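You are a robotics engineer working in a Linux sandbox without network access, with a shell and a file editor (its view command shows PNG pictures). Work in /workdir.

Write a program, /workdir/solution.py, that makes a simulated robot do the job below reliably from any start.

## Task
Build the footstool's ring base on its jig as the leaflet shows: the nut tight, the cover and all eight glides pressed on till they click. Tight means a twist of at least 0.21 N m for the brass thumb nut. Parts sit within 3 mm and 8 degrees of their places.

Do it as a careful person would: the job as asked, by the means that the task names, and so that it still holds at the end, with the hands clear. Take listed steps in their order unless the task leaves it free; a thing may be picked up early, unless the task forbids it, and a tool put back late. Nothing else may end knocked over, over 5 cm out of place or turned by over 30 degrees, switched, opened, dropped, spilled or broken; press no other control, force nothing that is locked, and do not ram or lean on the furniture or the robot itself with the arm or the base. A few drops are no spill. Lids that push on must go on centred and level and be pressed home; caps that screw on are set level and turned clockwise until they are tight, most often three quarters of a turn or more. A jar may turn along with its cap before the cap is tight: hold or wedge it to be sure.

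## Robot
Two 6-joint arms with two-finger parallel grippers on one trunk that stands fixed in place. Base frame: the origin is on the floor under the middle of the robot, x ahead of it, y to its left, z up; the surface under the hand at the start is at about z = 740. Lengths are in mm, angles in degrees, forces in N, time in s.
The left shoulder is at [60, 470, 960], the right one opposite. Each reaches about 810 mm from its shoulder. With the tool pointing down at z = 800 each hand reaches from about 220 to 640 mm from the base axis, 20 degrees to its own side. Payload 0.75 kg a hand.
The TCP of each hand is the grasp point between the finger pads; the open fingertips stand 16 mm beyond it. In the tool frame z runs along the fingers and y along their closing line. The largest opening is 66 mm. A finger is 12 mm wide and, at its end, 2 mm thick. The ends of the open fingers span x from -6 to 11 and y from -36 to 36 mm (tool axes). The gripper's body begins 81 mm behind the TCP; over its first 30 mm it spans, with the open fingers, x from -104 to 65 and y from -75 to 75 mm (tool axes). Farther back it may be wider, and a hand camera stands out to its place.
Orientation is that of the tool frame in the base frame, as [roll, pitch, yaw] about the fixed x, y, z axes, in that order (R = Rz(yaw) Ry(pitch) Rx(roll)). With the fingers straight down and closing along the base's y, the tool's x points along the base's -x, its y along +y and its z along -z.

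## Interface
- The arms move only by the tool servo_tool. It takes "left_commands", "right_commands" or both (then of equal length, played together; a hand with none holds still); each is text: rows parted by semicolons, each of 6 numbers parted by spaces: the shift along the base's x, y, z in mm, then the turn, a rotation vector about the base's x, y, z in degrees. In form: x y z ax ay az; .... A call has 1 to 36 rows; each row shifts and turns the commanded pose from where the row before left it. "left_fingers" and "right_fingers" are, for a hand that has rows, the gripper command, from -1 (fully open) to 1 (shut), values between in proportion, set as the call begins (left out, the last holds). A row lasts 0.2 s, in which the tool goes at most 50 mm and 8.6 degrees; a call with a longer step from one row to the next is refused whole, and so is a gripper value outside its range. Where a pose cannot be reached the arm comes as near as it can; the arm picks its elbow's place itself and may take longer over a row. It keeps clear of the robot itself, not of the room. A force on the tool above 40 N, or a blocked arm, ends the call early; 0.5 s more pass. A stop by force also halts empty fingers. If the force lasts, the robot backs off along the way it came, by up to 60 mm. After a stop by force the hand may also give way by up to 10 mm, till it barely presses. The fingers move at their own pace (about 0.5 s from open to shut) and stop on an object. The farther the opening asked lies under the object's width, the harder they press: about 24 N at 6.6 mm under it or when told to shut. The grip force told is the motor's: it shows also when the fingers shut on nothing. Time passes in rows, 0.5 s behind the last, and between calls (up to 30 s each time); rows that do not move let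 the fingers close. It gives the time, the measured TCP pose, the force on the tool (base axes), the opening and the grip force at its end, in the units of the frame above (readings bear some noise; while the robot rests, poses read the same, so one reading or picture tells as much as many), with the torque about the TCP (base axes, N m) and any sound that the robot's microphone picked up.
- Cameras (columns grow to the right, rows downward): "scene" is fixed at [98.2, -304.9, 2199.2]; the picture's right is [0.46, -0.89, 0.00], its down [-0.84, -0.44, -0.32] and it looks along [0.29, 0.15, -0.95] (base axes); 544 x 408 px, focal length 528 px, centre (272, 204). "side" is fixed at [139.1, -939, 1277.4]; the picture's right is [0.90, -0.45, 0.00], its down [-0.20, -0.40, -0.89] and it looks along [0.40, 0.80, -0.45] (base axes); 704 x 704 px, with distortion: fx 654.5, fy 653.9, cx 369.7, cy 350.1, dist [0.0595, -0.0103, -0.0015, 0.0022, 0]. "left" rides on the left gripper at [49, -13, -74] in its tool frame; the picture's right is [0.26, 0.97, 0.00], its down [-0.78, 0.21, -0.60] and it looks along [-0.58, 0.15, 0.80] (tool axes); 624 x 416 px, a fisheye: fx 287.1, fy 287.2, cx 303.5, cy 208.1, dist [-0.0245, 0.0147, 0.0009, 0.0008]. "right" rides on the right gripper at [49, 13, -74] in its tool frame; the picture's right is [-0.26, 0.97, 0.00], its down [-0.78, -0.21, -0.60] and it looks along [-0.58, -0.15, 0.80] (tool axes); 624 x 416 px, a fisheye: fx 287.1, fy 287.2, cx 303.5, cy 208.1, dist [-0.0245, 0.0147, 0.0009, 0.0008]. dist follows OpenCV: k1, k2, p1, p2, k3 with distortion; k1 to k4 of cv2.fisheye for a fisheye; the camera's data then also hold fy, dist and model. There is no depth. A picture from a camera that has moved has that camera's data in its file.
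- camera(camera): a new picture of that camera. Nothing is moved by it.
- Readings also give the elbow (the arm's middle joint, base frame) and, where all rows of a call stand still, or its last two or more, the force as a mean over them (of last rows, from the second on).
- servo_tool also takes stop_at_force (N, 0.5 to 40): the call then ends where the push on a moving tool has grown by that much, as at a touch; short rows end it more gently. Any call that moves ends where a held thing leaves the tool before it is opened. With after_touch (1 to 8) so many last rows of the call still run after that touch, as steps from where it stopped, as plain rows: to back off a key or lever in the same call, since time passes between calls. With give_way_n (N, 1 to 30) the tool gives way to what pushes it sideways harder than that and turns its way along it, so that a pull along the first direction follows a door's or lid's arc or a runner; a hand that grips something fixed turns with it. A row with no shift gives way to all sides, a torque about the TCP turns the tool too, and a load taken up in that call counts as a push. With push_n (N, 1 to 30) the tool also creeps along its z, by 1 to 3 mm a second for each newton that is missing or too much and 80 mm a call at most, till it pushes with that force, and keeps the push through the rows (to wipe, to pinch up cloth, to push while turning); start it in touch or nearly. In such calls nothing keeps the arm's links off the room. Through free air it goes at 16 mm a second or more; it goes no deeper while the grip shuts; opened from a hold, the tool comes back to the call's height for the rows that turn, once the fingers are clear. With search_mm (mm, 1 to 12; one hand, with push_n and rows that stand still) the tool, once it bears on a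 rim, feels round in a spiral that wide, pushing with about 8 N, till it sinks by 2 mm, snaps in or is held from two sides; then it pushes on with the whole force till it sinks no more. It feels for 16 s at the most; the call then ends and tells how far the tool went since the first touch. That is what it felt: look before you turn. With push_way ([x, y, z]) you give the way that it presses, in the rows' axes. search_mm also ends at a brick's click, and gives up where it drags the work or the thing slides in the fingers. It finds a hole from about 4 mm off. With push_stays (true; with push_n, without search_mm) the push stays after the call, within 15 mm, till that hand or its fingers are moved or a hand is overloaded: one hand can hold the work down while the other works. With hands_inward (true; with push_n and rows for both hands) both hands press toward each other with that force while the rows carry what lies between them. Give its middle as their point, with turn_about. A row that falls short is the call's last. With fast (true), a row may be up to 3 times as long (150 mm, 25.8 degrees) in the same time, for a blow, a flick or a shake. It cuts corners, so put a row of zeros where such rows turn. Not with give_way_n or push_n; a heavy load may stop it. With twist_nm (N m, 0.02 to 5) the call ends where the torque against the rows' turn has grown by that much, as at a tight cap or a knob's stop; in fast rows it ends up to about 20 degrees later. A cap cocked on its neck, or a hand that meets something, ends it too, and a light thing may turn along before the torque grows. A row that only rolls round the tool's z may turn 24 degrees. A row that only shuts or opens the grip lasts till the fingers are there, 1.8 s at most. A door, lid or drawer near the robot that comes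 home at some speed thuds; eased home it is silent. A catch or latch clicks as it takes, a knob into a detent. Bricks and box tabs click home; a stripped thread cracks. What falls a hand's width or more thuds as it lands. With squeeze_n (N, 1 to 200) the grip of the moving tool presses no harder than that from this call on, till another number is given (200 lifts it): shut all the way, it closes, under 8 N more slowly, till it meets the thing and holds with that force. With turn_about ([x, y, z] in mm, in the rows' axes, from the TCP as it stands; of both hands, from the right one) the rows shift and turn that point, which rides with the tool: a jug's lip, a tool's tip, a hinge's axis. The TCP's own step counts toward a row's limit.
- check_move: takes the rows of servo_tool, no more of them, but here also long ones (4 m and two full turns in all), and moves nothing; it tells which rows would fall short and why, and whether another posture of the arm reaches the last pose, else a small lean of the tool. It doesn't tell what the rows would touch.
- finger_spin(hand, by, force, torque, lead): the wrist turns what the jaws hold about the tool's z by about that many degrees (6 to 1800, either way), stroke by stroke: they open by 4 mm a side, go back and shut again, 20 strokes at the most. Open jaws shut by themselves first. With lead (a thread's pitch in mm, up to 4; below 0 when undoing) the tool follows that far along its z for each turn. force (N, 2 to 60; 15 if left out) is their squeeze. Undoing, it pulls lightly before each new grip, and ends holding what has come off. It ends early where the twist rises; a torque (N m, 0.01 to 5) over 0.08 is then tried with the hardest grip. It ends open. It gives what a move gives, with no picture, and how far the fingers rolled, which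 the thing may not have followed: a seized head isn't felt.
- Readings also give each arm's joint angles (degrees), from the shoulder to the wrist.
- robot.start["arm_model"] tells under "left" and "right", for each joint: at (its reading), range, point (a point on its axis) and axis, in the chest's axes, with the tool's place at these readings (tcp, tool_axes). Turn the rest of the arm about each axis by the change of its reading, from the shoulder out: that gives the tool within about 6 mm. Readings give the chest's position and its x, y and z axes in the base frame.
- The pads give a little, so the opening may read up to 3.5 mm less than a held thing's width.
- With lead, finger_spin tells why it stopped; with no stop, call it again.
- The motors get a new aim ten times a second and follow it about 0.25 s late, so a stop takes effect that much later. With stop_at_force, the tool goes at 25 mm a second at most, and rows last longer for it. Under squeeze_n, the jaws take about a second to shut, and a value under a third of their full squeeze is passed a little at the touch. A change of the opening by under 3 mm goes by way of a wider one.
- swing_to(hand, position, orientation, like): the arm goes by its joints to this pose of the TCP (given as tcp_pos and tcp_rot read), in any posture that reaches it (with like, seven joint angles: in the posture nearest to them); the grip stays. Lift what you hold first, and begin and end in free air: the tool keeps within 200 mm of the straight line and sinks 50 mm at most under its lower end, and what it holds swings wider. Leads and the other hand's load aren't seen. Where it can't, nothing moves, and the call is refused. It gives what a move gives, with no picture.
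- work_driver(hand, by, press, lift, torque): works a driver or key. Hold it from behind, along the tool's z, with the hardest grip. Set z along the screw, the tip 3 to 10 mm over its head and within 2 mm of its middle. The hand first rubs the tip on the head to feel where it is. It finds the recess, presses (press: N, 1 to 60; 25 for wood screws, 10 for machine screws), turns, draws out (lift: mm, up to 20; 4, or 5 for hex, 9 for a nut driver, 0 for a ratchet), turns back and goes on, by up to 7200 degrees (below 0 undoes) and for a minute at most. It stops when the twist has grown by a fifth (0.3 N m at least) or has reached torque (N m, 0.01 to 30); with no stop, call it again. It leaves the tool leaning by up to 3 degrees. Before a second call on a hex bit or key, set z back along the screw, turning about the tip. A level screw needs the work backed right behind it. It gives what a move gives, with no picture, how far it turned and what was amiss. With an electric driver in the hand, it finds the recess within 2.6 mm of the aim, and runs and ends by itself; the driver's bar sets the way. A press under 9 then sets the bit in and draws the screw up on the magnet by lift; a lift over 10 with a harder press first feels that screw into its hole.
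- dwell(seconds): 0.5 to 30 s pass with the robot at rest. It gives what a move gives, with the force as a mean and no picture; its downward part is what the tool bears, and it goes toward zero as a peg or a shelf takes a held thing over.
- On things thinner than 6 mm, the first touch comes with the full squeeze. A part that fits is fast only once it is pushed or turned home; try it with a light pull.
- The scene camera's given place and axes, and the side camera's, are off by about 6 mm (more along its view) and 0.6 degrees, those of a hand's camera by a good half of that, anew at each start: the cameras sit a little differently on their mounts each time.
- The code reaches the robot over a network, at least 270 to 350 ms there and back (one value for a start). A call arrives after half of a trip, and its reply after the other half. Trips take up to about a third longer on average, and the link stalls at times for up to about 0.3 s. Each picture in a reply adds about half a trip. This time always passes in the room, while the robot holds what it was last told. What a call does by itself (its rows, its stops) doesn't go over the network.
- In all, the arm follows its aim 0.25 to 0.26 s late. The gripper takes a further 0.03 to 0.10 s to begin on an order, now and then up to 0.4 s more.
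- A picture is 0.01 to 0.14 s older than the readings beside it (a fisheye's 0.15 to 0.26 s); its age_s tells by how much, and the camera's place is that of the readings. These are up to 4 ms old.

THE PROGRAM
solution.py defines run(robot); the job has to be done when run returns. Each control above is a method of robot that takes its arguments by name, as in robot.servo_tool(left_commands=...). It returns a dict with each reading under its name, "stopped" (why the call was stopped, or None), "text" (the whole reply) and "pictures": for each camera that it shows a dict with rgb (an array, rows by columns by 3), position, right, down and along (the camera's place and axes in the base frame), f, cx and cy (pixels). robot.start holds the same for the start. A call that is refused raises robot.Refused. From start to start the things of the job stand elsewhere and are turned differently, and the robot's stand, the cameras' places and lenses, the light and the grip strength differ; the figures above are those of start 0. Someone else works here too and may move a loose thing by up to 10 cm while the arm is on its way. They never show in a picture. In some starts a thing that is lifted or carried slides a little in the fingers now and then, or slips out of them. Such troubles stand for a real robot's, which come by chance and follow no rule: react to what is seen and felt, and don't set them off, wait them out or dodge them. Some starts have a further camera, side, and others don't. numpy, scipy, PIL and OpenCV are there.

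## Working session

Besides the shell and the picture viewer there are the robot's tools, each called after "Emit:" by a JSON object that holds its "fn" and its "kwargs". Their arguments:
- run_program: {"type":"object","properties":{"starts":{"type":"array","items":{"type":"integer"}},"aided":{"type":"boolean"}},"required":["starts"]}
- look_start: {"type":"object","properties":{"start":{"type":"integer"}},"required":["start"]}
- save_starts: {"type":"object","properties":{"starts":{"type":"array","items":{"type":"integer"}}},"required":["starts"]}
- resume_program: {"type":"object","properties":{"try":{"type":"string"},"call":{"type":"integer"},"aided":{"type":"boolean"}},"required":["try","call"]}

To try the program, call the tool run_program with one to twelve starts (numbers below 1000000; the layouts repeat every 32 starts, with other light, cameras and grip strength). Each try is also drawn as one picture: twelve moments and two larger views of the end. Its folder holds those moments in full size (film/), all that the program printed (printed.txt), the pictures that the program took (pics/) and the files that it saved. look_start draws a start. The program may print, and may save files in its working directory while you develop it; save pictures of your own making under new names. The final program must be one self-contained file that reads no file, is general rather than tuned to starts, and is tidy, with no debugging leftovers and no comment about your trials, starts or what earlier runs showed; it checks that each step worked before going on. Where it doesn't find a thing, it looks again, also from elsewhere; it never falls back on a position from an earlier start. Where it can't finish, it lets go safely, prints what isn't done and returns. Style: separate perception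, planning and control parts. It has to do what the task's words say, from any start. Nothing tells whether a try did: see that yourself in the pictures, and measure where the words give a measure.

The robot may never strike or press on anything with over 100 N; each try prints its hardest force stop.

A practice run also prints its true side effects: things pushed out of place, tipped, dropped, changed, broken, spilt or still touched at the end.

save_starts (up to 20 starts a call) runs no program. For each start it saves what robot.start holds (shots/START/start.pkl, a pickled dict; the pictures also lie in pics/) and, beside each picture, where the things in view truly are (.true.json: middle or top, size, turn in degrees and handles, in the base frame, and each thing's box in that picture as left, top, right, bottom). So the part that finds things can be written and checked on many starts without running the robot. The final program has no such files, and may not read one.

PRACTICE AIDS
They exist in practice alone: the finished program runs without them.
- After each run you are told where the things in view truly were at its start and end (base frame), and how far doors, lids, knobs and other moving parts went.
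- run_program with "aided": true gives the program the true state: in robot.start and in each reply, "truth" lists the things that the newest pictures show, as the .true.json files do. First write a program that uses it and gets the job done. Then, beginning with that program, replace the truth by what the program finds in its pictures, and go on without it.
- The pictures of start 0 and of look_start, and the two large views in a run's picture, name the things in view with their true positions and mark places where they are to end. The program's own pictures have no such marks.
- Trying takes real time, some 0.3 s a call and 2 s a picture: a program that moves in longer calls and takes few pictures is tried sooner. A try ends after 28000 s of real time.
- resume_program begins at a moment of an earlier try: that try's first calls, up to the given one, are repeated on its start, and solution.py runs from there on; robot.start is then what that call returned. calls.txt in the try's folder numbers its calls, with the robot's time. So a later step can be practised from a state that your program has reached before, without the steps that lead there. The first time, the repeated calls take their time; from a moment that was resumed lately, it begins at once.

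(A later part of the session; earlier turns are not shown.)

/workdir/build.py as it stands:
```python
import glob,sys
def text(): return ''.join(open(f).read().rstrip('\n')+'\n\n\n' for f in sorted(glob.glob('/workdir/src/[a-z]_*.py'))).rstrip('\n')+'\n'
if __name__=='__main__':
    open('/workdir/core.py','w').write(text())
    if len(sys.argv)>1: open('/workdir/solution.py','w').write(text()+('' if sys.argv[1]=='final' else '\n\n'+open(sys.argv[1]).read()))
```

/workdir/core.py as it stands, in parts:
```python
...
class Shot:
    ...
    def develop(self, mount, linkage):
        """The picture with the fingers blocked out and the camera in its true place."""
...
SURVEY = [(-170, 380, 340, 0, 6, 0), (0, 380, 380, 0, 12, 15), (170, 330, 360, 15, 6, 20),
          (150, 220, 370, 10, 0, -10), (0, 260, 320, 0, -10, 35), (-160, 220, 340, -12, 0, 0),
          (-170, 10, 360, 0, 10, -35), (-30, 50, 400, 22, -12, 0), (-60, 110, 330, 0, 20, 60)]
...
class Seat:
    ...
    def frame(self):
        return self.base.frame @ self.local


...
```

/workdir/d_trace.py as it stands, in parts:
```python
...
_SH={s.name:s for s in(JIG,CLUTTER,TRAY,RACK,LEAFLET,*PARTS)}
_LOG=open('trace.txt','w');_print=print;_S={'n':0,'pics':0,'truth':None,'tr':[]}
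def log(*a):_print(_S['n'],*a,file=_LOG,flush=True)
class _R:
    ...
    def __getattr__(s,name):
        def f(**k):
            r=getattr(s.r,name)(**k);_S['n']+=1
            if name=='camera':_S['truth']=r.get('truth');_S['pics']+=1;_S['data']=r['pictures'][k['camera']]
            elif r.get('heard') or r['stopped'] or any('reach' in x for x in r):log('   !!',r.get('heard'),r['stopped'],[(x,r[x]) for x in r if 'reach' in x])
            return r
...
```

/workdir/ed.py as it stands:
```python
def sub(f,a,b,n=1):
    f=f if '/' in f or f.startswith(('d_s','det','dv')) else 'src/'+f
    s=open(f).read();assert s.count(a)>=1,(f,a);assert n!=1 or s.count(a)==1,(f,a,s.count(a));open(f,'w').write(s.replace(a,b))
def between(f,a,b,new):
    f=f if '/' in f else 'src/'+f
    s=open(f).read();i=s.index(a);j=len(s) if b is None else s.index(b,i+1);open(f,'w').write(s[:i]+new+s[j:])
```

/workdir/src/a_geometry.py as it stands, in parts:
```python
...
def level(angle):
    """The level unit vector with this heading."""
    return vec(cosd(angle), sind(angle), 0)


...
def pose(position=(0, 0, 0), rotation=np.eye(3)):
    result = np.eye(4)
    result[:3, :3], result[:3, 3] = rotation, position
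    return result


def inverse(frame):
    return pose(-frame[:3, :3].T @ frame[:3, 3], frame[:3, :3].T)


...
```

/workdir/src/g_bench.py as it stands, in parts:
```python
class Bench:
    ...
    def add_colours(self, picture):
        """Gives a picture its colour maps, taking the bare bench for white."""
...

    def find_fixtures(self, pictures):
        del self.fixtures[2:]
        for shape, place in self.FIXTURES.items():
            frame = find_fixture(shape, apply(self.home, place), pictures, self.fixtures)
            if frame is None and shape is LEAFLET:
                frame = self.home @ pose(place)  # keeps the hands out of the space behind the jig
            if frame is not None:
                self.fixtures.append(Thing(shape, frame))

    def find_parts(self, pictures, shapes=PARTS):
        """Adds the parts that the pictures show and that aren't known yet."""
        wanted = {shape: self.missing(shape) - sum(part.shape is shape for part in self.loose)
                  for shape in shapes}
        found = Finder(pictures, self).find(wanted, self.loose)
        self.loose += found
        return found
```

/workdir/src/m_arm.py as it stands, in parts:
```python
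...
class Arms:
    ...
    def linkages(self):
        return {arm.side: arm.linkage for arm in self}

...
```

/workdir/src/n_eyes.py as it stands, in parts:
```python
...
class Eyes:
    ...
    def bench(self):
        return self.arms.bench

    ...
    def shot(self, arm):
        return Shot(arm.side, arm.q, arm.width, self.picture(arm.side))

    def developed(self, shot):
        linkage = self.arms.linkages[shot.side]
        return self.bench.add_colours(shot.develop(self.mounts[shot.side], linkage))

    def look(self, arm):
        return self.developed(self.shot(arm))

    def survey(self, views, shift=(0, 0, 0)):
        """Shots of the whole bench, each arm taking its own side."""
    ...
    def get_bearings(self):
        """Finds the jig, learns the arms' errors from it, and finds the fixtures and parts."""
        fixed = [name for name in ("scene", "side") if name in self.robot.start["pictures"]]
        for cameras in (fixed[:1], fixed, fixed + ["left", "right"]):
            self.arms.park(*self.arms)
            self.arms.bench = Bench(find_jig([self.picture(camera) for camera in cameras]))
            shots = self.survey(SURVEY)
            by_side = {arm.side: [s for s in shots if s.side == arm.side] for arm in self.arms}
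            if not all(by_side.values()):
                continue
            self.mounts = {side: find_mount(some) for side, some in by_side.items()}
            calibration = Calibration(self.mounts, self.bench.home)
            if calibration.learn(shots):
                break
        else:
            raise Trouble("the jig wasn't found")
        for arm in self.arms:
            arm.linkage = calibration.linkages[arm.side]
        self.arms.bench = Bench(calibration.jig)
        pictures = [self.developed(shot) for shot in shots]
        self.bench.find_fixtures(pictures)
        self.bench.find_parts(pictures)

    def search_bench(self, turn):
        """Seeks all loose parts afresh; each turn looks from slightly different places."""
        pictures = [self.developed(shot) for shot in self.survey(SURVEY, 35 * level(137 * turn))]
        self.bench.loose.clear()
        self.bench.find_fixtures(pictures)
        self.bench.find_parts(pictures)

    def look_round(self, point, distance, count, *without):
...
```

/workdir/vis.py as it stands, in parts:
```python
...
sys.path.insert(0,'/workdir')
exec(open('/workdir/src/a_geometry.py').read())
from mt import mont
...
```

```bash
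cd /workdir && cut -c1-220 runs/020_start9/trace.txt
```

```text
0 STEP 0 finding the jig and the parts
40 bearings [462.7  74.5 740. ] 5 [('gli', -21, -331, 16, 1, 1), ('gli', 153, -249, 7, 1, 1), ('gli', 168, -340, 6, 2, 1), ('gli', -127, -277, 16, 1, 1), ('gli', -134, -205, 16, 1, 1), ('gli', -70, -498, 7, 6, 1), ('gli'
40 STEP 1 bringing the jig within reach
40 STEP 2 the hub into its nest
40 SEARCH
78     identify hub 5 0.76 0.74 n446 [  19.7 -248.6   43.7] 1
78     identify glide 5 0.89 0.86 n195 [-194.2 -247.9    8.1] 2
78     identify glide 5 0.89 0.87 n159 [ 153.9 -249.6    7.2] 1
78     identify glide 5 0.95 0.91 n167 [ 168.2 -340.1    7.1] 2
78     identify glide 5 0.88 0.85 n206 [-134.6 -205.3   16.6] 0
78     identify glide 4 0.85 0.80 n118 [ -69.9 -498.4    6.8] 7
78     identify glide 5 0.90 0.86 n202 [ -54.5 -210.4   16.7] 1
78     identify glide 5 0.90 0.88 n195 [ -21.1 -331.8   15.8] 0
78     identify glide 5 0.82 0.82 n201 [-127.6 -277.6   16.1] 2
78     identify thumb nut 5 0.86 0.83 n190 [ -15.6 -445.1    5.6] 2
78     identify leg 5 0.82 0.80 n292 [ 60.8 302.2  42.1] 0
78     identify leg 5 0.84 0.83 n286 [ -3.6 323.2  41.6] 1
78     identify leg 5 0.85 0.83 n268 [149.2 303.2  13.4] 14
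78     identify leg 5 0.87 0.85 n279 [-129.5  314.5   15.8] 24
78     identify clamp disc 5 0.78 0.84 n418 [  83.  -355.8   18.8] 0
78     identify cover 4 0.78 0.74 n234 [-162.  -407.    14.8] 15
78 [('hub', 19, -248, 43, 1, 1), ('gli', -194, -247, 8, 2, 1), ('gli', 153, -249, 7, 1, 1), ('gli', 168, -340, 7, 2, 1), ('gli', -134, -205, 16, 0, 1), ('gli', -69, -498, 6, 7, 1), ('gli', -54, -210, 16, 1, 1), ('gli', -
78 CARRY hub [  19.7 -248.6   43.7] 1 True
80     track hub 0.77 0.73 n166 [ 0.9  0.8 -0.7  0.4 -0.6 -0.2]
80   confirmed | true [  20. -248.   43.] t0 y-100.0 err [ 0.6  0.1 -0. ] tilt 0
80   grip right hub 27 66 [ 31.  32. 102.  25.  21. -41.]
87   gripped 54.4 32.9 [-0.5  1.7 -0.1  0.  -0.   0.3]
88   put right [ 0.   0.  14.7] 0 11
90     track hub 0.64 0.57 n206 [ 0.8 -0.2 -0.8  0.4  0.8  0.9]
90     track hub 0.33 0.35 n195 [14.3 -0.   0.7 -4.5 -1.2  1.1]
90     track hub 0.53 0.55 n199 [ 5.4 -0.7  2.3  0.3 -1.2 -0.5]
90     track hub 0.52 0.42 n206 [  0.6  -0.8   3.2   0.2 -11.2   3.5]
90     track hub 0.32 0.34 n199 [ 8.7  0.3  0.3 -3.8 -2.3  0.7]
90     track hub 0.62 0.55 n204 [ 0.9 -0.2 -0.9  0.4  0.8  1. ]
90     track hub 0.47 0.49 n211 [  1.3  -0.6  -2.3  -0.4 -19.1  -3.9]
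90     track hub 0.32 0.33 n195 [ 2.6  0.4  1.4 -5.1 -6.3 -5.7]
90     track hub 0.48 0.48 n200 [-6.2 -0.2  1.3 -0.8 -1.1 -1.4]
90     track hub 0.46 0.48 n207 [ -4.5  -0.2  -3.7  -0.9 -19.   -3.8]
90   in hand | true [ 0. -3. 72.] t1 y-90.0 err [ 0.2  0.8 -0.9] tilt 1
90     track jig 0.78 0.79 n266 [ 0.4  1.  -0.6 -0.1  0.1 -0. ]
91     at [ 0.5 -4.2 10.7] aim [ 0.  0. 14.] [-8.4 -9.5  0.6]
92     at [ 2.9  3.3 19.7] aim [ 0.  0. 14.] [-6.2 -7.3 -2.5]
93     at [-1.1 -0.1  9.8] aim [ 0.  0. 14.] [ 8.2 10.5 -3.3]
94     at [-0.   1.1 16. ] aim [ 0.  0. 14.] [ 6.3  5.6 -2.9]
95     at [-0.1 -0.5 13.2] aim [ 0.  0. 14.] [ 7.7  9.5 -2. ]
96     at [ 0.2 -0.2  0. ] aim [ 0.  0. -1.] [5.  6.5 5.4]
96   inserted [ 0.2 -0.2  0.   0.4 -0.   0.1] 28 [0.23, 0.59, 0.34, 0.14, 0.12, 0.14]
101     track jig 0.76 0.78 n339 [-0.1 -0.3 -0.3 -0.1  0.1 -0.1]
101     track hub 0.69 0.70 n142 [-0.4 -0.5  0.5 -0.8  0.7  0.6]
101   sits True [1.3 0.5 1.2] | true [ 0.  0. 49.] t0 y-89.0 err [-0.   0.2  0.4] tilt 1
101 STEP 3 a leg onto its pins
101 CARRY leg [ -3.6 323.2  41.6] 1 True
104     track leg 0.85 0.83 n123 [-0.7 -0.2  1.7 -0.5 -0.5 -0.2]
104   confirmed | true [ -4. 323.  42.] t0 y-97.0 err [-0.3  0.   1.4] tilt 0
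104   grip left leg 4 27.4 [  8.  25. 108.   7.  45.  88.]
110   gripped 15.8 33.2 [-0.8  2.  -0.3  0.3  0.4  0.8]
111   put left [-14.8  13.8  54.4] 0 19
113     track leg 0.79 0.77 n101 [ 1.4 -0.2 -0.5  1.5  1.1  0.2]
113   in hand | true [-58.  62. 110.] t3 y134.0 err [ 0.4 -0.2  0.9] tilt 5
113     track jig 0.70 0.67 n448 [-0.1 -0.3  0.1  0.   0.1  0.1]
114     at [-0.2  1.9 17.5] aim [ 0.  0. 22.] [ 7.9 -5.5 -3.3]
115     at [-1.  -0.9 21.2] aim [ 0.  0. 22.] [ 0.4  0.2 -4.5]
116     at [ 1.6  0.4 22.2] aim [ 0.  0. 22.] [ 1.9 -1.8 -4.8]
117     at [-0.8  0.  21.8] aim [ 0.  0. 22.] [ 9.  -7.8 -2.8]
118     at [-0.1  0.2  2.9] aim [ 0.  0. -1.] [ 0.9 -0.3  2.3]
119     push 2.5 [405.9 130.4 840.2] [ 3.5 -4.   2.8] False
119   inserted [-0.8  0.8  1.7 -0.  -0.1 -0.2] 4 [0.24, 0.57, 0.41, 0.24, 0.12, 0.3]
124     track jig 0.70 0.70 n582 [-0.4  0.   0.3  0.1  0.1 -0. ]
124     track leg 0.76 0.75 n121 [ 1.3 -0.8  1.6 -0.5 -0.  -0.1]
124   sits True [1.6 1.6 0.6] | true [-60.  60.  80.] t0 y135.0 err [-0.3  0.5  1.7] tilt 1
124 STEP 4 a leg onto its pins
124 CARRY leg [ 60.8 302.2  42.1] 0 True
126     track leg 0.83 0.77 n132 [ 0.2 -0.1  0.4  0.6 -0.6  0. ]
126   confirmed | true [ 60. 302.  42.] t0 y-88.0 err [1.  0.1 0.4] tilt 1
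126   grip left leg 6 27.4 [ 14.  36.  88.  -6.  55. -69.]
131   gripped 16.2 32.6 [-1.6 -0.8 -0.7  0.   0.3 -0.6]
132   put left [-14.6 -14.4  54.9] 0 19
134     track leg 0.85 0.80 n121 [ 1.9  0.  -1.4  0.6 -0.3 -0.1]
134   in hand | true [-58. -58. 109.] t1 y-135.0 err [ 0.5 -0.   1.2] tilt 1
134     track jig 0.79 0.78 n307 [ 0.5 -0.9  0.   0.2 -0.1  0. ]
135     at [ 3.6  2.8 22. ] aim [ 0.  0. 22.] [ 1.7 -2.5  1.3]
136     at [-1.6 -0.1 20.2] aim [ 0.  0. 22.] [ 1.2 -1.6  1. ]
137     at [-0.9 -1.4 22.3] aim [ 0.  0. 22.] [-8.9 11.5 -1. ]
138     at [-0.5 -0.3 20.4] aim [ 0.  0. 22.] [  8.1 -12.5  -1.5]
139     at [ 0.1  1.5 19.8] aim [ 0.  0. 22.] [  9.3 -15.2  -2.5]
140     at [1.6 0.4 3.1] aim [ 0.  0. -1.] [ 2.2 -2.3  1.9]
141     push 2.5 [400.3  10.3 838.6] [  5.2 -10.1   5. ] False
141   inserted [ 1.6  0.9  1.3 -0.2 -0.7  0.1] 6 [0.24, 0.63, 0.44, 0.24, 0.06, 0.3]
146     track jig 0.79 0.78 n350 [ 0.2 -0.1  0.2  0.2 -0.1 -0. ]
146     track leg 0.89 0.83 n138 [-1.3  0.4  0.8 -0.5 -0.1 -0.3]
146   sits True [1.4 0.9 0.7] | true [-59. -59.  80.] t0 y-135.0 err [ 1.  -0.5  0.5] tilt 1
146 STEP 5 a leg onto its pins
146 CARRY leg [-129.5  314.5   15.8] 24 True
148     track leg 0.85 0.81 n123 [ 0.5  0.4  0.3 -0.8 -0.3 -0.1]
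148   confirmed | true [-129.  314.   15.] t24 y166.0 err [0.1 0.9 1.1] tilt 24
148   grip left leg 1 27.4 [ 16.  15. 136.   1.  28.   3.]
157   gripped 16.5 32.4 [-2.   2.  -1.   0.5  0.1 -0.3]
158   put left [14.  13.5 55. ] 0 19
160     track leg 0.78 0.74 n128 [-2.  -0.1 -1.8 -0.1  0.9 -0.5]
160   in hand | true [57. 59. 98.] t2 y45.0 err [ 0.5 -0.1  1.5] tilt 2
160     track jig 0.74 0.70 n439 [0.1 0.2 0.3 0.  0.2 0. ]
161     at [-0.6  0.3 16.8] aim [ 0.  0. 22.] [ 11.2 -12.3  -2.5]
162     at [-0.4 -0.8 21.1] aim [ 0.  0. 22.] [ 10.3 -10.1  -2.8]
163     at [ 0.1  2.  22.6] aim [ 0.  0. 22.] [ 5.6 -4.7 -2.6]
164     at [ 0.3 -0.1 23. ] aim [ 0.  0. 22.] [-6.6  8.5 -1.4]
165     at [0.4 0.3 2.4] aim [ 0.  0. -1.] [ 1.1 -0.9  3.7]
166     push 2.5 [518.2 130.  835.9] [ 8.7 -8.6  4.8] False
166   inserted [ 0.1  0.5  1.3 -0.4 -0.5 -0.4] 24 [0.24, 0.69, 0.44, 0.24, 0.12, 0.29]
171     track jig 0.74 0.73 n521 [ 0.3 -0.1  0.2  0.   0.  -0.1]
171     track leg 0.85 0.79 n129 [-0.   0.3  1.8  0.5 -1.3 -0.1]
171   sits False [0.8 3.2 1.4] | true [59. 59. 80.] t0 y44.0 err [0.3 0.  1.8] tilt 1
171 TROUBLE fit the leg doesn't sit right
171 CARRY leg [59.3 59.  81.8] 1 False
177     identify leg 3 0.78 0.77 n219 [58.8 59.3 80.4] 0
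177   inspected | true [59. 59. 80.] t0 y44.0 err [-0.2  0.3  0.4] tilt 0
179     track leg 0.83 0.80 n134 [ 0.4  0.3  0.2 -1.1  0.1 -0.2]
179   confirmed | true [59. 59. 80.] t0 y44.0 err [0.2 0.6 0.6] tilt 1
179   grip left leg 4 27.4 [37. 51. 51. -3. 75. 84.]
187   gripped 16.6 33.1 [-0.5 -0.5  0.  -0.2 -0.1  0.1]
188   put left [14.4 13.8 54.9] 0 19
190     track leg 0.79 0.76 n114 [-1.   0.1 -0.4 -0.1  0.4 -0.1]
190   in hand | true [ 61.  60. 111.] t1 y45.0 err [0.8 0.5 1.8] tilt 0
190     track jig 0.79 0.79 n318 [-0.8  0.3  0.3 -0.   0.2  0. ]
191     at [-1.5  0.3 23. ] aim [ 0.  0. 22.] [ 1.7 -1.1  2. ]
192     at [ 0.3 -1.  21.8] aim [ 0.  0. 22.] [-11.8   8.5  -1.1]
193     at [ 0.5 -1.  21.7] aim [ 0.  0. 22.] [-3.5  2.4  0.2]
194     at [-1.4  0.8 21. ] aim [ 0.  0. 22.] [ 9.6 -7.3 -2.2]
195     at [ 1.2 -1.6 24.1] aim [ 0.  0. 22.] [ 5.2 -4.6 -3.5]
196     at [0.  1.5 1.4] aim [ 0.  0. -1.] [ 1.5 -0.9  3.5]
197     push 2.5 [522.4 136.2 839.9] [ 6.3 -5.3  7.4] False
197   inserted [ 0.2  1.7  1.  -0.3 -0.3 -0.1] 5 [0.24, 0.74, 0.41, 0.17, 0.11, 0.26]
202     track jig 0.81 0.80 n353 [ 0.3 -0.5  0.1 -0.   0.1  0.1]
202     track leg 0.83 0.81 n132 [ 0.1  1.2  1.8 -0.3  0.9 -0.2]
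202   sits True [1.3 2.8 1. ] | true [58. 60. 80.] t0 y45.0 err [ 0.1 -0.4  1.4] tilt 1
202 STEP 6 a leg onto its pins
202 CARRY leg [149.2 303.2  13.4] 14 True
204     track leg 0.78 0.77 n146 [ 1.2  0.4  0.6 -0.5 -1.8  0.3]
204   confirmed | true [149. 303.  12.] t14 y-153.0 err [1.4 0.7 2. ] tilt 16
204   grip left leg 3 27.4 [   9.   56.   56.   -1.   64. -141.]
212   gripped 16.3 33.0 [ 1.2  0.5  2.5  0.2 -0.2 -0. ]
213   put left [ 13.5 -15.1  54.8] 0 19
214    !! None None [('left hand out of reach, approached as far as the arm can', 'row 17 (row 17: the arm is stretched; short by 28.0 mm and 8.0 degrees)')]
214 TROUBLE put the left arm was stopped: left hand out of reach, approached as far as the arm can
214 CARRY leg [ 92.6  15.  184.9] 9 False
214   put left [ 13.5 -15.1  54.8] 0 19
216     track leg 0.70 0.66 n135 [-1.2  0.1  3.8  0.5 -2.7  0.3]
216   in hand | true [ 59. -56.  97.] t1 y-43.0 err [ 1.1 -0.8  0.3] tilt 2
216     track jig 0.81 0.80 n276 [ 0.7  0.1  0.2  0.2  0.2 -0. ]
217     at [-2.3 -2.  24.1] aim [ 0.  0. 22.] [-12.6  11.2  -0.1]
218     at [-0.4 -1.4 22.7] aim [ 0.  0. 22.] [-11.6  10.3  -0.5]
219     at [-0.2  1.  18.1] aim [ 0.  0. 22.] [ 14.  -13.5  -2.5]
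220     at [ 3.   0.5 32.3] aim [ 0.  0. 22.] [-5.1  5.8 -3.2]
221     at [-1.   0.8 14.3] aim [ 0.  0. 22.] [ 2.  -2.1  2.8]
222     at [-0.5  0.2  5.8] aim [ 0.  0. -1.] [ 7.6 -5.9 11.1]
223     push 2.5 [509.7  27.5 837.3] [ 4.6 -2.7  6.4] False
225     at [ 0.3 -2.2 35. ] aim [-0.7  0.3 24. ] [-7.2  6.7 -2.1]
226     at [-1.3  1.   6.5] aim [ 1.6  0.  22. ] [-6.4  5.6  1. ]
227     at [ 5.4 -3.4 43.1] aim [ 1.6  0.  22. ] [-3.5  2.8  0.6]
228     at [-1.   1.3 11.1] aim [ 1.6  0.  22. ] [-7.3  6.3 -2.6]
229     at [1.3 0.2 6.5] aim [ 1.6  0.  22. ] [ 7.7 -6.8 -1.5]
230     at [ 2.3 -1.2 28.6] aim [ 1.6  0.  22. ] [ 8.2 -8.4 -3.2]
231     at [0.1 1.5 0.2] aim [ 1.6  0.  -1. ] [-12.3  10.1   0.6]
231   inserted [ 0.1  1.5  0.2 -0.  -0.  -0.3] 10 [0.24, 0.82, 0.41, 0.17, 0.12, 0.27]
236     track jig 0.81 0.80 n330 [ 0.  -0.2 -0.1  0.1  0.2  0. ]
236     track leg 0.80 0.77 n156 [-0.7  0.9  0.8 -0.8  0.1 -0.7]
236   sits True [1.5 0.8 0.9] | true [ 59. -58.  80.] t0 y-45.0 err [ 0.7 -0.6  0.1] tilt 1
236 STEP 7 the clamp disc onto the stud
236 CARRY clamp disc [  83.  -355.8   18.8] 0 True
239     track clamp disc 0.93 0.94 n85 [ 0.4 -0.1  0.1 -0.4  0.3  0.1]
239   confirmed | true [  83. -355.   19.] t0 y-90.0 err [ 0.4 -1.  -0. ] tilt 0
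239   grip right clamp disc 27 64 [ 26.  37.  98. -34.  26.  61.]
247   gripped 52.8 33.0 [ 0.6 -1.9 -0.8 -0.2  0.2  0.3]
248   put right [-0.3 -1.  64.6] 0 20
250     track clamp disc 0.92 0.94 n84 [-0.9 -0.1 -0.8 -0.   0.2  0.1]
250   in hand | true [ 0.  0. 95.] t2 y-7.0 err [ 0.1  0.3 -0.5] tilt 3
250     track jig 0.80 0.81 n243 [-0.1  0.9 -0.3 -0.2  0.1  0. ]
251     at [ 3.2 -1.6 19. ] aim [ 0.  0. 23.] [12.9 14.8 -2.5]
252     at [ 0.5 -3.4 19.1] aim [ 0.  0. 23.] [ 1.9  0.7 -3.8]
253     at [-0.7  1.8 22.5] aim [ 0.  0. 23.] [ 9.2 10.6 -4.3]
254     at [-1.4  0.8 23.9] aim [ 0.  0. 23.] [ 6.5  7.6 -4.2]
255     at [ 1.9  0.1 23.4] aim [ 0.  0. 23.] [13.  14.6 -3.9]
256     at [-0.  -0.5  6. ] aim [ 0.  0. -1.] [0.8 2.  0.1]
257     push 2.5 [460.4  68.3 824.1] [ 6.2  7.5 -1.3] False
257   inserted [-0.9 -1.8  1.1  0.4 -0.3  0.2] 27 [0.23, 0.65, 0.46, 0.12, 0.18, 0.23]
262     track jig 0.83 0.84 n289 [-0.   0.2 -0.4 -0.1  0.1 -0.1]
262     track clamp disc 0.94 0.94 n86 [-0.1 -0.6  0.5  0.  -0.1  0.1]
262   sits True [0.6 0.5 0.2] | true [ 0. -1. 69.] t0 y-7.0 err [-0.3  0.7 -0.2] tilt 0
```

```bash
cd /workdir && sed -n 2p runs/020_start9/trace.txt; sed -n 212,232p runs/020_start9/calls.txt | cut -c1-420; cat src/e_calibration.py
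```

```text
40 bearings [462.7  74.5 740. ] 5 [('gli', -21, -331, 16, 1, 1), ('gli', 153, -249, 7, 1, 1), ('gli', 168, -340, 6, 2, 1), ('gli', -127, -277, 16, 1, 1), ('gli', -134, -205, 16, 1, 1), ('gli', -70, -498, 7, 6, 1), ('gli', -54, -210, 16, 1, 1), ('thu', -15, -445, 5, 3, 1), ('cla', 83, -355, 18, 1, 1), ('cov', -161, -407, 15, 15, 1)]
212 423.4 s servo_tool
213 425.4 s servo_tool
214 430.0 s servo_tool
215 432.6 s servo_tool
216 432.9 s camera
217 435.1 s servo_tool
218 436.8 s servo_tool
219 438.4 s servo_tool
220 439.7 s servo_tool
221 441.1 s servo_tool
222 443.3 s servo_tool
223 445.0 s servo_tool
224 446.2 s servo_tool
225 448.1 s servo_tool
226 449.7 s servo_tool
227 451.4 s servo_tool
228 453.3 s servo_tool
229 454.9 s servo_tool
230 456.9 s servo_tool
231 459.9 s servo_tool
232 461.5 s servo_tool
# ======================================================================================
# Perception: the cameras' mounts, the arms' errors and the fixtures
# ======================================================================================

@dataclass
class Shot:
    """A hand camera's picture, with the arm's readings when it was taken."""
    side: str
    joints: np.ndarray
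    opening: float
    picture: Picture

    def block_roots(self, mount, margin):
        self.picture.frame = mount
        for corners in finger_roots(self.opening):
            self.picture.block(np.array(list(itertools.product(*corners))), margin)

    def develop(self, mount, linkage):
        """The picture with the fingers blocked out and the camera in its true place."""
        self.block_roots(mount, 4)
        for mirror in (1, -1):
            self.picture.block(finger_loops(self.opening).reshape(-1, 3) * (1, mirror, 1), 3)
        self.picture.frame = linkage.tool(self.joints) @ mount
        return self.picture


def find_mount(shots):
    """The pose of a hand's camera in the tool frame, from how it sees the open fingers."""
    told = inverse(Linkage(shots[0].side).tool(shots[0].joints)) @ shots[0].picture.frame
    for shot in shots:
        shot.block_roots(told, 16)
    pictures = [shot.picture for shot in shots]
    fingers = Thing(fingers_shape(np.median([shot.opening for shot in shots])), np.eye(4))
    doubt = Doubt(told, 2.5, 2.5, 2.5, 0.3, 0.3, 0.3)
    guesses = doubt.poses(fingers.frame, lattice(x=(8, 1), y=(8, 1), z=(6, 2)))
    start, _ = search(fingers, guesses, pictures[:3], 2.5)
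    return inverse(fit(fingers, doubt, pictures, start=start).frame) @ told


def on_table(frame, shift, turn):
    """The doubt on a thing that stands on something level."""
    return Doubt(pose(frame[:3, 3]), shift, shift, 0.01, 0.01, 0.01, turn)


def search_table(shape, near, pictures, farthest, spacing, yaws, blur, others=()):
    """The pose on the table, around a place, that the pictures bear out best."""
    found = []
    for yaw in yaws:
        thing = Thing(shape, pose(vec(*near[:2], TABLE), rot(UP * yaw)))
        steps = lattice(x=(farthest, spacing), y=(farthest, spacing))
        guesses = on_table(thing.frame, 1, 1).poses(thing.frame, steps)
        found.append(search(thing, guesses, pictures, blur, others))
    return max(found, key=lambda pair: pair[1])[0]


def find_jig(pictures):
    """Roughly where the jig stands, from pictures that overlook the bench."""
    ring = search_table(RING, vec(520, 0), pictures, 380, 6, [0], 1.5)
    return search_table(JIG, ring[:3, 3], pictures, 6, 3, range(-45, 45, 2), 1.2)


def find_fixture(shape, near, pictures, others):
    """The pose of a fixture that stands within a hand's width of a place, or None."""
    pictures = [picture for picture in pictures if picture.shows(picture.pixels(near))]
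    pictures = sorted(pictures, key=lambda picture: norm(picture.eye - near))[:5]
    if not pictures:
        return None
    frame = search_table(shape, near, pictures, 112, 8, range(-15, 16, 5), 3.5, others)
    found = fit(Thing(shape, frame), on_table(frame, 10, 5), pictures, others, (8, 6, 4, 3, 2, 2))
    return found.frame if found.share > 0.4 else None


def sight_jig(picture, jig, farthest, others=()):
    """Fits the jig in a picture whose camera may be turned by up to `farthest` degrees."""
    thing = Thing(JIG, jig)
    doubt = Doubt(picture.frame, *np.repeat([3 * farthest, farthest / 2], 3))
    steps = lattice(rx=(farthest, 0.9), ry=(farthest, 0.9), rz=(farthest / 2, 2.5))
    start, _ = search(thing, doubt.poses(jig, steps), [picture], 3, others, 0.04)
    return fit(thing, doubt, [picture], others, (12, 10, 8, 6, 5, 4, 3, 2, 2, 1.5), start)


class Calibration:
    """Finds the errors of both arms, and the jig's pose, from how their cameras see the jig."""

    SIDES = ("left", "right")
    UNMODELLED = np.repeat([0.3, 0.08], 3)

    def __init__(self, mounts, jig):
        self.mounts, self.rough_jig = mounts, jig
        self.spread = np.r_[Linkage.SPREAD, Linkage.SPREAD, 20, 20, 2]
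        self.state, self.sightings = np.zeros(len(self.spread)), []
        self.linkages, self.jig = self.unpack(self.state)

    def unpack(self, state):
        values = state * self.spread
        linkages = {side: Linkage(side, errors)
                    for side, errors in zip(self.SIDES, np.split(values[:-3], 2))}
        x, y, yaw = values[-3:]
        return linkages, nudged(self.rough_jig, vec(x, y, 0, 0, 0, yaw))

    def misfits(self, state):
        linkages, jig = self.unpack(state)
        rows = [state]
        for shot, seen, weight in self.sightings:
            camera = linkages[shot.side].tool(shot.joints) @ self.mounts[shot.side]
            rows.append(weight @ step_between(np.eye(4), inverse(camera) @ jig @ inverse(seen)))
        return np.concatenate(rows)

    def add(self, shot, farthest):
        picture = shot.develop(self.mounts[shot.side], self.linkages[shot.side])
        found = sight_jig(picture, self.jig, farthest)
        if found.share < 0.55 or found.count < 100:
            return False
        scatter = np.linalg.inv(found.information + 1e-4 * np.eye(6))
        weight = np.linalg.inv(np.linalg.cholesky(scatter + np.diag(self.UNMODELLED ** 2)))
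        self.sightings.append((shot, inverse(picture.frame) @ found.frame, weight))
        self.state = least_squares(self.misfits, self.state, loss="soft_l1", f_scale=2.5,
                                   ftol=1e-4, max_nfev=12).x
        self.linkages, self.jig = self.unpack(self.state)
        return True

    def learn(self, shots):
        """Takes in all shots. Tells whether each arm has seen the jig often enough."""
        missed = [shot for shot in shots if not self.add(shot, 10 if self.count(shot.side) < 2 else 4)]
        for shot in missed:
            self.add(shot, 2)
        return min(map(self.count, self.SIDES)) >= 4

    def count(self, side):
        return sum(shot.side == side for shot, _, _ in self.sightings)
```

```bash
cd /workdir && python3 - <<'E'
from ed import *
sub('n_eyes.py','''        linkage = self.arms.linkages[shot.side]
        return self.bench.add_colours(shot.develop(self.mounts[shot.side], linkage))

    def look(self, arm):
        return self.developed(self.shot(arm))''','''        return shot.develop(self.mounts[shot.side], self.arms.linkages[shot.side])

    def look(self, arm):
        return self.bench.add_colours(self.developed(self.shot(arm)))''')
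sub('n_eyes.py','''        pictures = [self.developed(shot) for shot in shots]
        self.bench.find_fixtures(pictures)
        self.bench.find_parts(pictures)
''','''        self.bench.take_stock([self.developed(shot) for shot in shots])
''')
sub('n_eyes.py','''        pictures = [self.developed(shot) for shot in self.survey(SURVEY, 35 * level(137 * turn))]
        self.bench.loose.clear()
        self.bench.find_fixtures(pictures)
        self.bench.find_parts(pictures)
''','''        shots = self.survey(SURVEY, 35 * level(137 * turn))
        self.bench.take_stock([self.developed(shot) for shot in shots])
''')
sub('g_bench.py','''    def find_fixtures(self, pictures):
        del self.fixtures[2:]
''','''    def take_stock(self, pictures):
        """Finds the fixtures and all loose parts afresh."""
        del self.fixtures[2:], self.loose[:]
        self.find_fixtures(pictures)
        self.find_parts([self.add_colours(picture) for picture in pictures])

    def find_fixtures(self, pictures):
''')
sub('/workdir/d_trace.py','''            if name=='camera':''','''            if name!='camera':pickle.dump((_S['n'],k,{x:y for x,y in r.items() if x not in('pictures','text','truth')},{a.side:(a.aim,a.sense,a.slack) for a in _S['job'].arms}),_JL);_JL.flush()
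            if name=='camera':''')
sub('/workdir/d_trace.py',"_print=print;","_JL=open('log.pkl','wb');_print=print;")
E
echo "{'tries':3}" > cfg.txt; python3 build.py d_trace.py
```

```text
(no output)
```

Emit:
{"fn": "run_program", "kwargs": {"starts": [9,3,16,27], "aided": true}}

```text
start 9: the program ran to its end; ended at 865 s after 401 calls; force stops 0; side effects: none; picture: runs/021_start9/film.png
truly, at the start (base frame, mm): stool leg middle [460.0, 397.0, 782.0], turned -97.0 degrees; stool leg middle [335.0, 388.0, 755.0], turned 166.0 degrees; stool leg middle [613.0, 377.0, 752.0], turned -153.0 degrees; stool leg middle [524.0, 376.0, 782.0], turned -88.0 degrees; stool hub middle [484.0, -174.0, 783.0], turned -100.0 degrees; clamp disc middle [547.0, -281.0, 759.0], turned -90.0 degrees; brass thumb nut middle [449.0, -370.0, 746.0], turned -132.0 degrees; hub cover middle [303.0, -332.0, 756.0], turned -131.0 degrees; ring glide middle [330.0, -131.0, 756.0], turned 110.0 degrees; ring glide middle [618.0, -175.0, 747.0], turned -162.0 degrees; ring glide middle [410.0, -136.0, 756.0], turned 97.0 degrees; ring glide middle [395.0, -423.0, 747.0], turned -34.0 degrees; ring glide middle [443.0, -257.0, 756.0], turned -77.0 degrees; ring glide middle [632.0, -265.0, 747.0], turned -156.0 degrees; ring glide middle [337.0, -203.0, 756.0], turned -13.0 degrees; ring glide middle [271.0, -173.0, 747.0], turned 175.0 degrees
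truly, at the end (base frame, mm): stool leg middle [405.0, 134.0, 820.0], turned 136.0 degrees; stool leg middle [523.0, 133.0, 820.0], turned 45.0 degrees; stool leg middle [523.0, 14.0, 820.0], turned -45.0 degrees; stool leg middle [404.0, 15.0, 820.0], turned -135.0 degrees; stool hub middle [464.0, 74.0, 790.0], turned -91.0 degrees; clamp disc middle [465.0, 74.0, 809.0], turned -177.0 degrees; brass thumb nut middle [464.0, 74.0, 819.0], turned -166.0 degrees; hub cover middle [303.0, -332.0, 756.0], turned -131.0 degrees; ring glide middle [330.0, -131.0, 756.0], turned 110.0 degrees; ring glide middle [618.0, -175.0, 747.0], turned -162.0 degrees; ring glide middle [410.0, -136.0, 756.0], turned 97.0 degrees; ring glide middle [395.0, -423.0, 747.0], turned -34.0 degrees; ring glide middle [443.0, -257.0, 756.0], turned -77.0 degrees; ring glide middle [632.0, -265.0, 747.0], turned -156.0 degrees; ring glide middle [337.0, -203.0, 756.0], turned -13.0 degrees; ring glide middle [271.0, -173.0, 747.0], turned 175.0 degrees
GAVE UP at 8 The left hand isn't clear: the left arm has no clear way.
401 calls 67 pics 70 cpu (np.float64(0.34), 2153) ["126:the leg doesn't sit right", '165:the fingers missed the leg', '181:the left arm was stopped: left hand out of reach, approached as fa', "269:the thumb nut doesn't sit right", "395:the jig wasn't found", "401:the jig wasn't found"]

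start 3: the program ran to its end; ended at 495 s after 248 calls; force stops 0; side effects: none; picture: runs/021_start3/film.png
truly, at the start (base frame, mm): stool leg middle [342.0, 377.0, 782.0], turned -91.0 degrees; stool leg middle [547.0, 406.0, 764.0], turned -86.0 degrees; stool leg middle [462.0, 375.0, 782.0], turned -91.0 degrees; stool leg middle [553.0, 269.0, 749.0], turned -180.0 degrees; stool hub middle [476.0, -299.0, 783.0], turned -96.0 degrees; clamp disc middle [547.0, -281.0, 759.0], turned -90.0 degrees; brass thumb nut middle [407.0, -200.0, 755.0], turned 162.0 degrees; hub cover middle [279.0, -147.0, 750.0], turned 157.0 degrees; ring glide middle [673.0, -335.0, 747.0], turned -129.0 degrees; ring glide middle [442.0, -131.0, 756.0], turned 93.0 degrees; ring glide middle [279.0, -269.0, 747.0], turned -29.0 degrees; ring glide middle [706.0, -200.0, 747.0], turned 172.0 degrees; ring glide middle [410.0, -313.0, 756.0], turned -28.0 degrees; ring glide middle [473.0, -210.0, 756.0], turned 3.0 degrees; ring glide middle [630.0, -143.0, 747.0], turned 113.0 degrees; ring glide middle [418.0, -399.0, 747.0], turned 87.0 degrees
truly, at the end (base frame, mm): stool leg middle [404.0, 133.0, 820.0], turned 135.0 degrees; stool leg middle [404.0, 14.0, 820.0], turned -135.0 degrees; stool leg middle [523.0, 132.0, 820.0], turned 45.0 degrees; stool leg middle [524.0, 14.0, 820.0], turned -45.0 degrees; stool hub middle [464.0, 74.0, 789.0], turned -90.0 degrees; clamp disc middle [504.0, -405.0, 744.0], turned -7.0 degrees; brass thumb nut middle [407.0, -200.0, 755.0], turned 162.0 degrees; hub cover middle [279.0, -147.0, 750.0], turned 157.0 degrees; ring glide middle [673.0, -335.0, 747.0], turned -129.0 degrees; ring glide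 middle [442.0, -131.0, 756.0], turned 93.0 degrees; ring glide middle [279.0, -269.0, 747.0], turned -29.0 degrees; ring glide middle [706.0, -200.0, 747.0], turned 172.0 degrees; ring glide middle [410.0, -313.0, 756.0], turned -28.0 degrees; ring glide middle [473.0, -210.0, 756.0], turned 3.0 degrees; ring glide middle [630.0, -143.0, 747.0], turned 113.0 degrees; ring glide middle [418.0, -399.0, 747.0], turned 87.0 degrees
GAVE UP at 7 248 calls 49 pics 58 cpu None ['179:the clamp disc slipped out of the fingers', "191:a clamp disc isn't where it was", "242:the clamp disc didn't go into its seat"]

start 16: the program ran to its end; ended at 904 s after 405 calls; force stops 0; side effects: none; picture: runs/021_start16/film.png
truly, at the start (base frame, mm): stool leg middle [288.0, 441.0, 749.0], turned 70.0 degrees; stool leg middle [382.0, 463.0, 753.0], turned -97.0 degrees; stool leg middle [611.0, 336.0, 749.0], turned -80.0 degrees; stool leg middle [529.0, 373.0, 782.0], turned -90.0 degrees; stool hub middle [547.0, -181.0, 783.0], turned -90.0 degrees; clamp disc middle [547.0, -281.0, 759.0], turned -90.0 degrees; brass thumb nut middle [272.0, -295.0, 746.0], turned 134.0 degrees; hub cover middle [463.0, -315.0, 759.0], turned -94.0 degrees; ring glide middle [472.0, -170.0, 756.0], turned -162.0 degrees; ring glide middle [275.0, -169.0, 747.0], turned 34.0 degrees; ring glide middle [450.0, -422.0, 747.0], turned 82.0 degrees; ring glide middle [626.0, -369.0, 747.0], turned -117.0 degrees; ring glide middle [299.0, -125.0, 752.0], turned -135.0 degrees; ring glide middle [365.0, -289.0, 756.0], turned -156.0 degrees; ring glide middle [418.0, -136.0, 756.0], turned 65.0 degrees; ring glide middle [685.0, -227.0, 747.0], turned 73.0 degrees
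truly, at the end (base frame, mm): stool leg middle [523.0, 132.0, 820.0], turned 45.0 degrees; stool leg middle [404.0, 15.0, 820.0], turned -135.0 degrees; stool leg middle [522.0, 14.0, 820.0], turned -45.0 degrees; stool leg middle [405.0, 134.0, 820.0], turned 135.0 degrees; stool hub middle [464.0, 74.0, 789.0], turned -92.0 degrees; clamp disc middle [463.0, 74.0, 809.0], turned -50.0 degrees; brass thumb nut middle [464.0, 74.0, 819.0], turned 29.0 degrees; hub cover middle [464.0, 74.0, 824.0], turned 157.0 degrees; ring glide middle [472.0, -170.0, 756.0], turned -162.0 degrees; ring glide middle [275.0, -169.0, 747.0], turned 34.0 degrees; ring glide middle [450.0, -422.0, 747.0], turned 82.0 degrees; ring glide middle [626.0, -369.0, 747.0], turned -117.0 degrees; ring glide middle [299.0, -125.0, 752.0], turned -135.0 degrees; ring glide middle [438.0, -246.0, 756.0], turned -166.0 degrees; ring glide middle [418.0, -136.0, 756.0], turned 65.0 degrees; ring glide middle [685.0, -227.0, 747.0], turned 73.0 degrees
oubt.about)
  File "solution.py", line 104, in step_between
    return np.r_[end[:3, 3] - start[:3, 3], turn_of(end[:3, :3] @ start[:3, :3].T)]
                                            ~~~~~~~^^^^^^^^^^^^^^^^^^^^^^^^^^^^^^^
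  File "solution.py", line 72, in turn_of
    return Rotation.from_matrix(rotation[:3, :3]).as_rotvec(degrees=True)
           ~~~~~~~~~~~~~~~~~~~~^^^^^^^^^^^^^^^^^^
  File "scipy/spatial/transform/_rotation.pyx", line 1143, in scipy.spatial.transform._rotation.Rotation.from_matrix
ValueError: Non-positive determinant (left-handed or null coordinate frame) in rotation matrix 0: [[ 2.1e+26 -4.4e+25  3.0e+23]
 [-4.4e+25  9.0e+24 -6.2e+22]
 [ 3.0e+23 -6.2e+22  4.2e+20]].

405 calls 67 pics 70 cpu (np.float64(0.31), 2171) ["340:the cover doesn't sit right", "390:the jig wasn't found"]

start 27: the program ran to its end; ended at 983 s after 471 calls; force stops 0; side effects: none; picture: runs/021_start27/film.png
truly, at the start (base frame, mm): stool leg middle [298.0, 435.0, 750.0], turned 69.0 degrees; stool leg middle [403.0, 381.0, 782.0], turned -90.0 degrees; stool leg middle [469.0, 472.0, 760.0], turned 78.0 degrees; stool leg middle [604.0, 382.0, 749.0], turned 94.0 degrees; stool hub middle [547.0, -181.0, 783.0], turned -90.0 degrees; clamp disc middle [547.0, -281.0, 759.0], turned -90.0 degrees; brass thumb nut middle [483.0, -262.0, 755.0], turned 56.0 degrees; hub cover middle [313.0, -190.0, 759.0], turned -1.0 degrees; ring glide middle [417.0, -326.0, 756.0], turned 13.0 degrees; ring glide middle [503.0, -379.0, 747.0], turned 99.0 degrees; ring glide middle [264.0, -95.0, 747.0], turned -113.0 degrees; ring glide middle [369.0, -392.0, 747.0], turned 175.0 degrees; ring glide middle [483.0, -127.0, 756.0], turned -54.0 degrees; ring glide middle [276.0, -250.0, 747.0], turned -127.0 degrees; ring glide middle [655.0, -276.0, 747.0], turned -159.0 degrees; ring glide middle [642.0, -188.0, 747.0], turned -41.0 degrees
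truly, at the end (base frame, mm): stool leg middle [404.0, 15.0, 820.0], turned -135.0 degrees; stool leg middle [405.0, 134.0, 820.0], turned 135.0 degrees; stool leg middle [523.0, 14.0, 820.0], turned -45.0 degrees; stool leg middle [524.0, 133.0, 820.0], turned 45.0 degrees; stool hub middle [464.0, 74.0, 789.0], turned -1.0 degrees; clamp disc middle [463.0, 74.0, 809.0], turned 52.0 degrees; brass thumb nut middle [464.0, 74.0, 819.0], turned 26.0 degrees; hub cover middle [317.0, -191.0, 759.0], turned -1.0 degrees; ring glide middle [420.0, -326.0, 756.0], turned 13.0 degrees; ring glide middle [503.0, -379.0, 747.0], turned 99.0 degrees; ring glide middle [264.0, -95.0, 747.0], turned -113.0 degrees; ring glide middle [369.0, -392.0, 747.0], turned 175.0 degrees; ring glide middle [485.0, -127.0, 756.0], turned -53.0 degrees; ring glide middle [276.0, -250.0, 747.0], turned -127.0 degrees; ring glide middle [655.0, -276.0, 747.0], turned -159.0 degrees; ring glide middle [642.0, -188.0, 747.0], turned -41.0 degrees
GAVE UP at 8 471 calls 59 pics 67 cpu (np.float64(0.27), 2173) ["96:the hub didn't go into its seat", "133:the hub didn't go into its seat", '274:the leg slipped out of the fingers', "458:the nut didn't run down", "464:the jig wasn't found", "470:the jig wasn't found"]
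```

```bash
cd /workdir && python3 - <<'E'
from ed import *
sub('a_geometry.py','''    return pose(-frame[:3, :3].T @ frame[:3, 3], frame[:3, :3].T)''','''    return np.linalg.inv(frame)''')
E
cat > tt.sh <<'E'
#!/bin/bash
# tt.sh run start from to
awk -v a=$3 -v b=$4 '$1>=a && $1<=b' /workdir/runs/$(printf %03d $1)_start$2/trace.txt | cut -c1-${5:-170} | sed 's/  */ /g; s/\[ /[/g'
E
chmod +x tt.sh; ./tt.sh 21 9 118 126; ./tt.sh 21 9 155 182;  ./tt.sh 21 9 250 270; echo; ./tt.sh 21 9 295 400
```

```text
118 at [1. 0.6 23. ] aim [0. 0. 22.] [11.1 -11.5 -2.1]
119 at [-1.5 -0.3 21.8] aim [0. 0. 22.] [-2.3 1.5 -0.9]
120 at [-0.2 1. 2. ] aim [0. 0. -1.] [-0.7 0.7 2.2]
121 push 2.5 [516.3 129.4 836.2] [8. -9.9 5.4] False
121 inserted [-0.4 1.5 1. 0.1 -0.5 0.1] 23 [0.24, 0.68, 0.36, 0.23, 0.16, 0.31]
126 track jig 0.75 0.74 n504 [-0.1 0.1 0.8 0.1 -0.1 -0. ]
126 track leg 0.86 0.79 n127 [0.5 1.3 1.7 0.3 -1.4 0.1]
126 sits False [1.7 3.2 1.6] | true [59. 61. 80.] t0 y45.0 err [0.4 -0.8 2.3] tilt 2
126 TROUBLE fit the leg doesn't sit right
126 CARRY leg [59.4 60.2 82.3] 2 False
156 track jig 0.80 0.80 n350 [0. 0.7 0.8 -0.2 0.1 -0.1]
156 track leg 0.87 0.82 n133 [-0.5 0.8 1.1 -0.6 0.2 -0.5]
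156 sits True [1.2 1.3 0.8] | true [58. 60. 80.] t0 y45.0 err [0.5 -1.1 1.4] tilt 1
156 STEP 6 a leg onto its pins
156 CARRY leg [149.4 303. 12.1] 14 True
158 track leg 0.81 0.79 n148 [1.3 0.2 1.5 0.2 -0.9 -0.1]
158 confirmed | true [149. 303. 12.] t14 y-153.0 err [1.6 0.2 1.6] tilt 15
158 grip left leg 3 27.4 [9. 56. 56. -1. 64. -141.]
165 TROUBLE grip the fingers missed the leg
165 CARRY leg [150.6 303.2 13.6] 15 False
171 identify leg 3 0.83 0.81 n208 [149.4 303.2 13. ] 14
171 inspected | true [149. 303. 12.] t14 y-153.0 err [0.4 0.2 1. ] tilt 14
173 track leg 0.81 0.78 n152 [0.8 -0.1 -0.3 -0.2 -0.6 0.2]
173 confirmed | true [149. 303. 12.] t14 y-153.0 err [1.2 0.2 0.7] tilt 15
173 grip left leg 2 27.4 [9. 56. 56. -0. 64. -142.]
179 gripped 16.3 32.6 [-1.1 -0.7 -1.6 -0.1 0.1 0.1]
180 put left [13.9 -15.2 55.6] 0 19
181 !! None None [('left hand out of reach, approached as far as the arm can', 'row 16 (row 16: the arm is stretched; short by 19.0 mm and 5.0 degrees)')]
181 TROUBLE put the left arm was stopped: left hand out of reach, approached as far as the arm can
181 lay down
254 gripped 30.6 32.9 [1.4 0.1 0.3 0.1 -0.3 -0.5]
255 put right [-0.8 0.2 79.2] 0 5
257 track thumb nut 0.79 0.81 n66 [0.5 -0.4 1.8 -0. -0.3 -0.2]
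257 in hand | true [6. 6. 92.] t3 y-145.0 err [1. 1.7 -2.5] tilt 2
257 track jig 0.80 0.81 n162 [0.3 0.2 -0.4 -0.1 0.1 0.1]
258 at [1.8 -4.1 3.2] aim [0. 0. 8.] [11.6 15.3 -3.1]
259 at [1. 0.6 12.7] aim [0. 0. 8.] [7.8 9.8 -3.4]
260 at [-2.2 -0.4 3.9] aim [0. 0. 8.] [11.6 15.3 -2.5]
261 at [1.5 -0.3 12.3] aim [0. 0. 8.] [-10.2 -13.9 0.6]
262 at [-1.3 0.5 6.1] aim [0. 0. 8.] [-2. -2.7 1.3]
263 at [-0.2 1.3 2.7] aim [0. 0. -1.] [4.3 4.9 5.2]
264 push 2.5 [458.2 72.6 844. ] [-4.3 -4.8 4. ] False
264 inserted [-0.6 0.8 2.8 0.3 -0.2 -0.1] 27 [0.24, 0.78, 0.53, 0.12, 0.26, 0.2]
269 track jig 0.82 0.83 n335 [0.2 0.1 -0.3 -0.1 0.1 -0.2]
269 track thumb nut 0.60 0.60 n97 [-3.2 2.1 1.2 -0.8 -8.2 0.3]
269 sits False [3.1 1.3 8.1] | true [-5. 0. 89.] t16 y-141.0 err [1.1 2.2 -2.4] tilt 8
269 TROUBLE fit the thumb nut doesn't sit right
269 CARRY thumb nut [-3.9 2.2 86.6] 8 False

296 at [-0.8 -1. 12.3] aim [-1.3 0.4 10. ] [5.9 -4.4 -2.2]
297 at [1.1 -0. 7.7] aim [1.6 0. 8. ] [-4.5 3.4 0.9]
298 at [-0.2 1.2 -0.5] aim [1.6 0. -1. ] [2.8 -2.6 6.6]
298 inserted [-0.2 1.2 -0.5 0.3 0.2 0. ] 4 [0.31, 0.75, 0.31, 0.19, 0.06, 0.28]
303 track jig 0.83 0.83 n371 [-0.8 0.5 0.5 0.1 0.1 0. ]
303 track thumb nut 0.66 0.68 n99 [1.7 -0.7 -4.5 -0.3 1.4 -0.4]
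303 sits True [1.7 -4.8 1.5] | true [0. 0. 86.] t0 y-153.0 err [2.6 -1.9 -4.4] tilt 2
305 track jig 0.73 0.73 n428 [-0.2 -0.3 0.1 -0.4 0. 0.2]
312 stroke True 268 0.1 30.5 [10.5 -10.9 -2.3] [0.6 -0.8 -0.1 2.4 -0.1 -2.3]
320 stroke True 537 0.06 30.4 [6.4 -7.9 -4.4] [1.2 -0.5 0.5 2.1 -0. -2.1]
328 stroke True 804 0.06 30.3 [2.3 -3. -1.3] [1.5 -0.9 1.3 2.3 -0.4 -2.4]
336 stroke True 1073 0.12 30.0 [6.8 -9. -6.3] [1.5 0.2 0.1 1.9 0. -2. ]
345 stroke True 1341 0.09 30.1 [13. -14.5 -0.5] [1.1 -0.1 -0. 2.1 -0. -2.1]
354 stroke True 1609 0.1 30.3 [12.9 -15.3 -6.7] [1.2 -0.8 -1.4 2.9 0.1 -2.4]
363 stroke True 1877 0.11 30.3 [6.8 -7.6 -5.4] [1.6 -1.3 1.4 2.3 -0.2 -2.3]
371 stroke True 2145 0.24 30.3 [5. -6.4 -5.8] [0.3 0. -0.2 2.2 0.1 -2.2]
380 !! None stopped in row 3 (left hand): the torque grew by the amount asked; the commanded pose is now the measured one []
380 stroke False 2148 0.32 30.1 [3.4 -2.6 1.7] [0.3 -0.1 1.2 0. 0.2 -0.9]
387 tighten 0.34 2153 30.1
391 track jig 0.39 0.40 n429 [-1.2 1.4 0.3 -0.4 -0.2 -0.4]
395 track jig 0.24 0.27 n317 [1.1 -0.1 13.7 -0.2 0.1 0.7]
395 track jig 0.18 0.20 n299 [17.7 2.1 36.1 0. -0.6 -0.3]
395 TROUBLE find_jig_again the jig wasn't found
397 track jig 0.08 0.09 n164 [-2.1 0. 134.7 2.7 1.9 2. ]
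```

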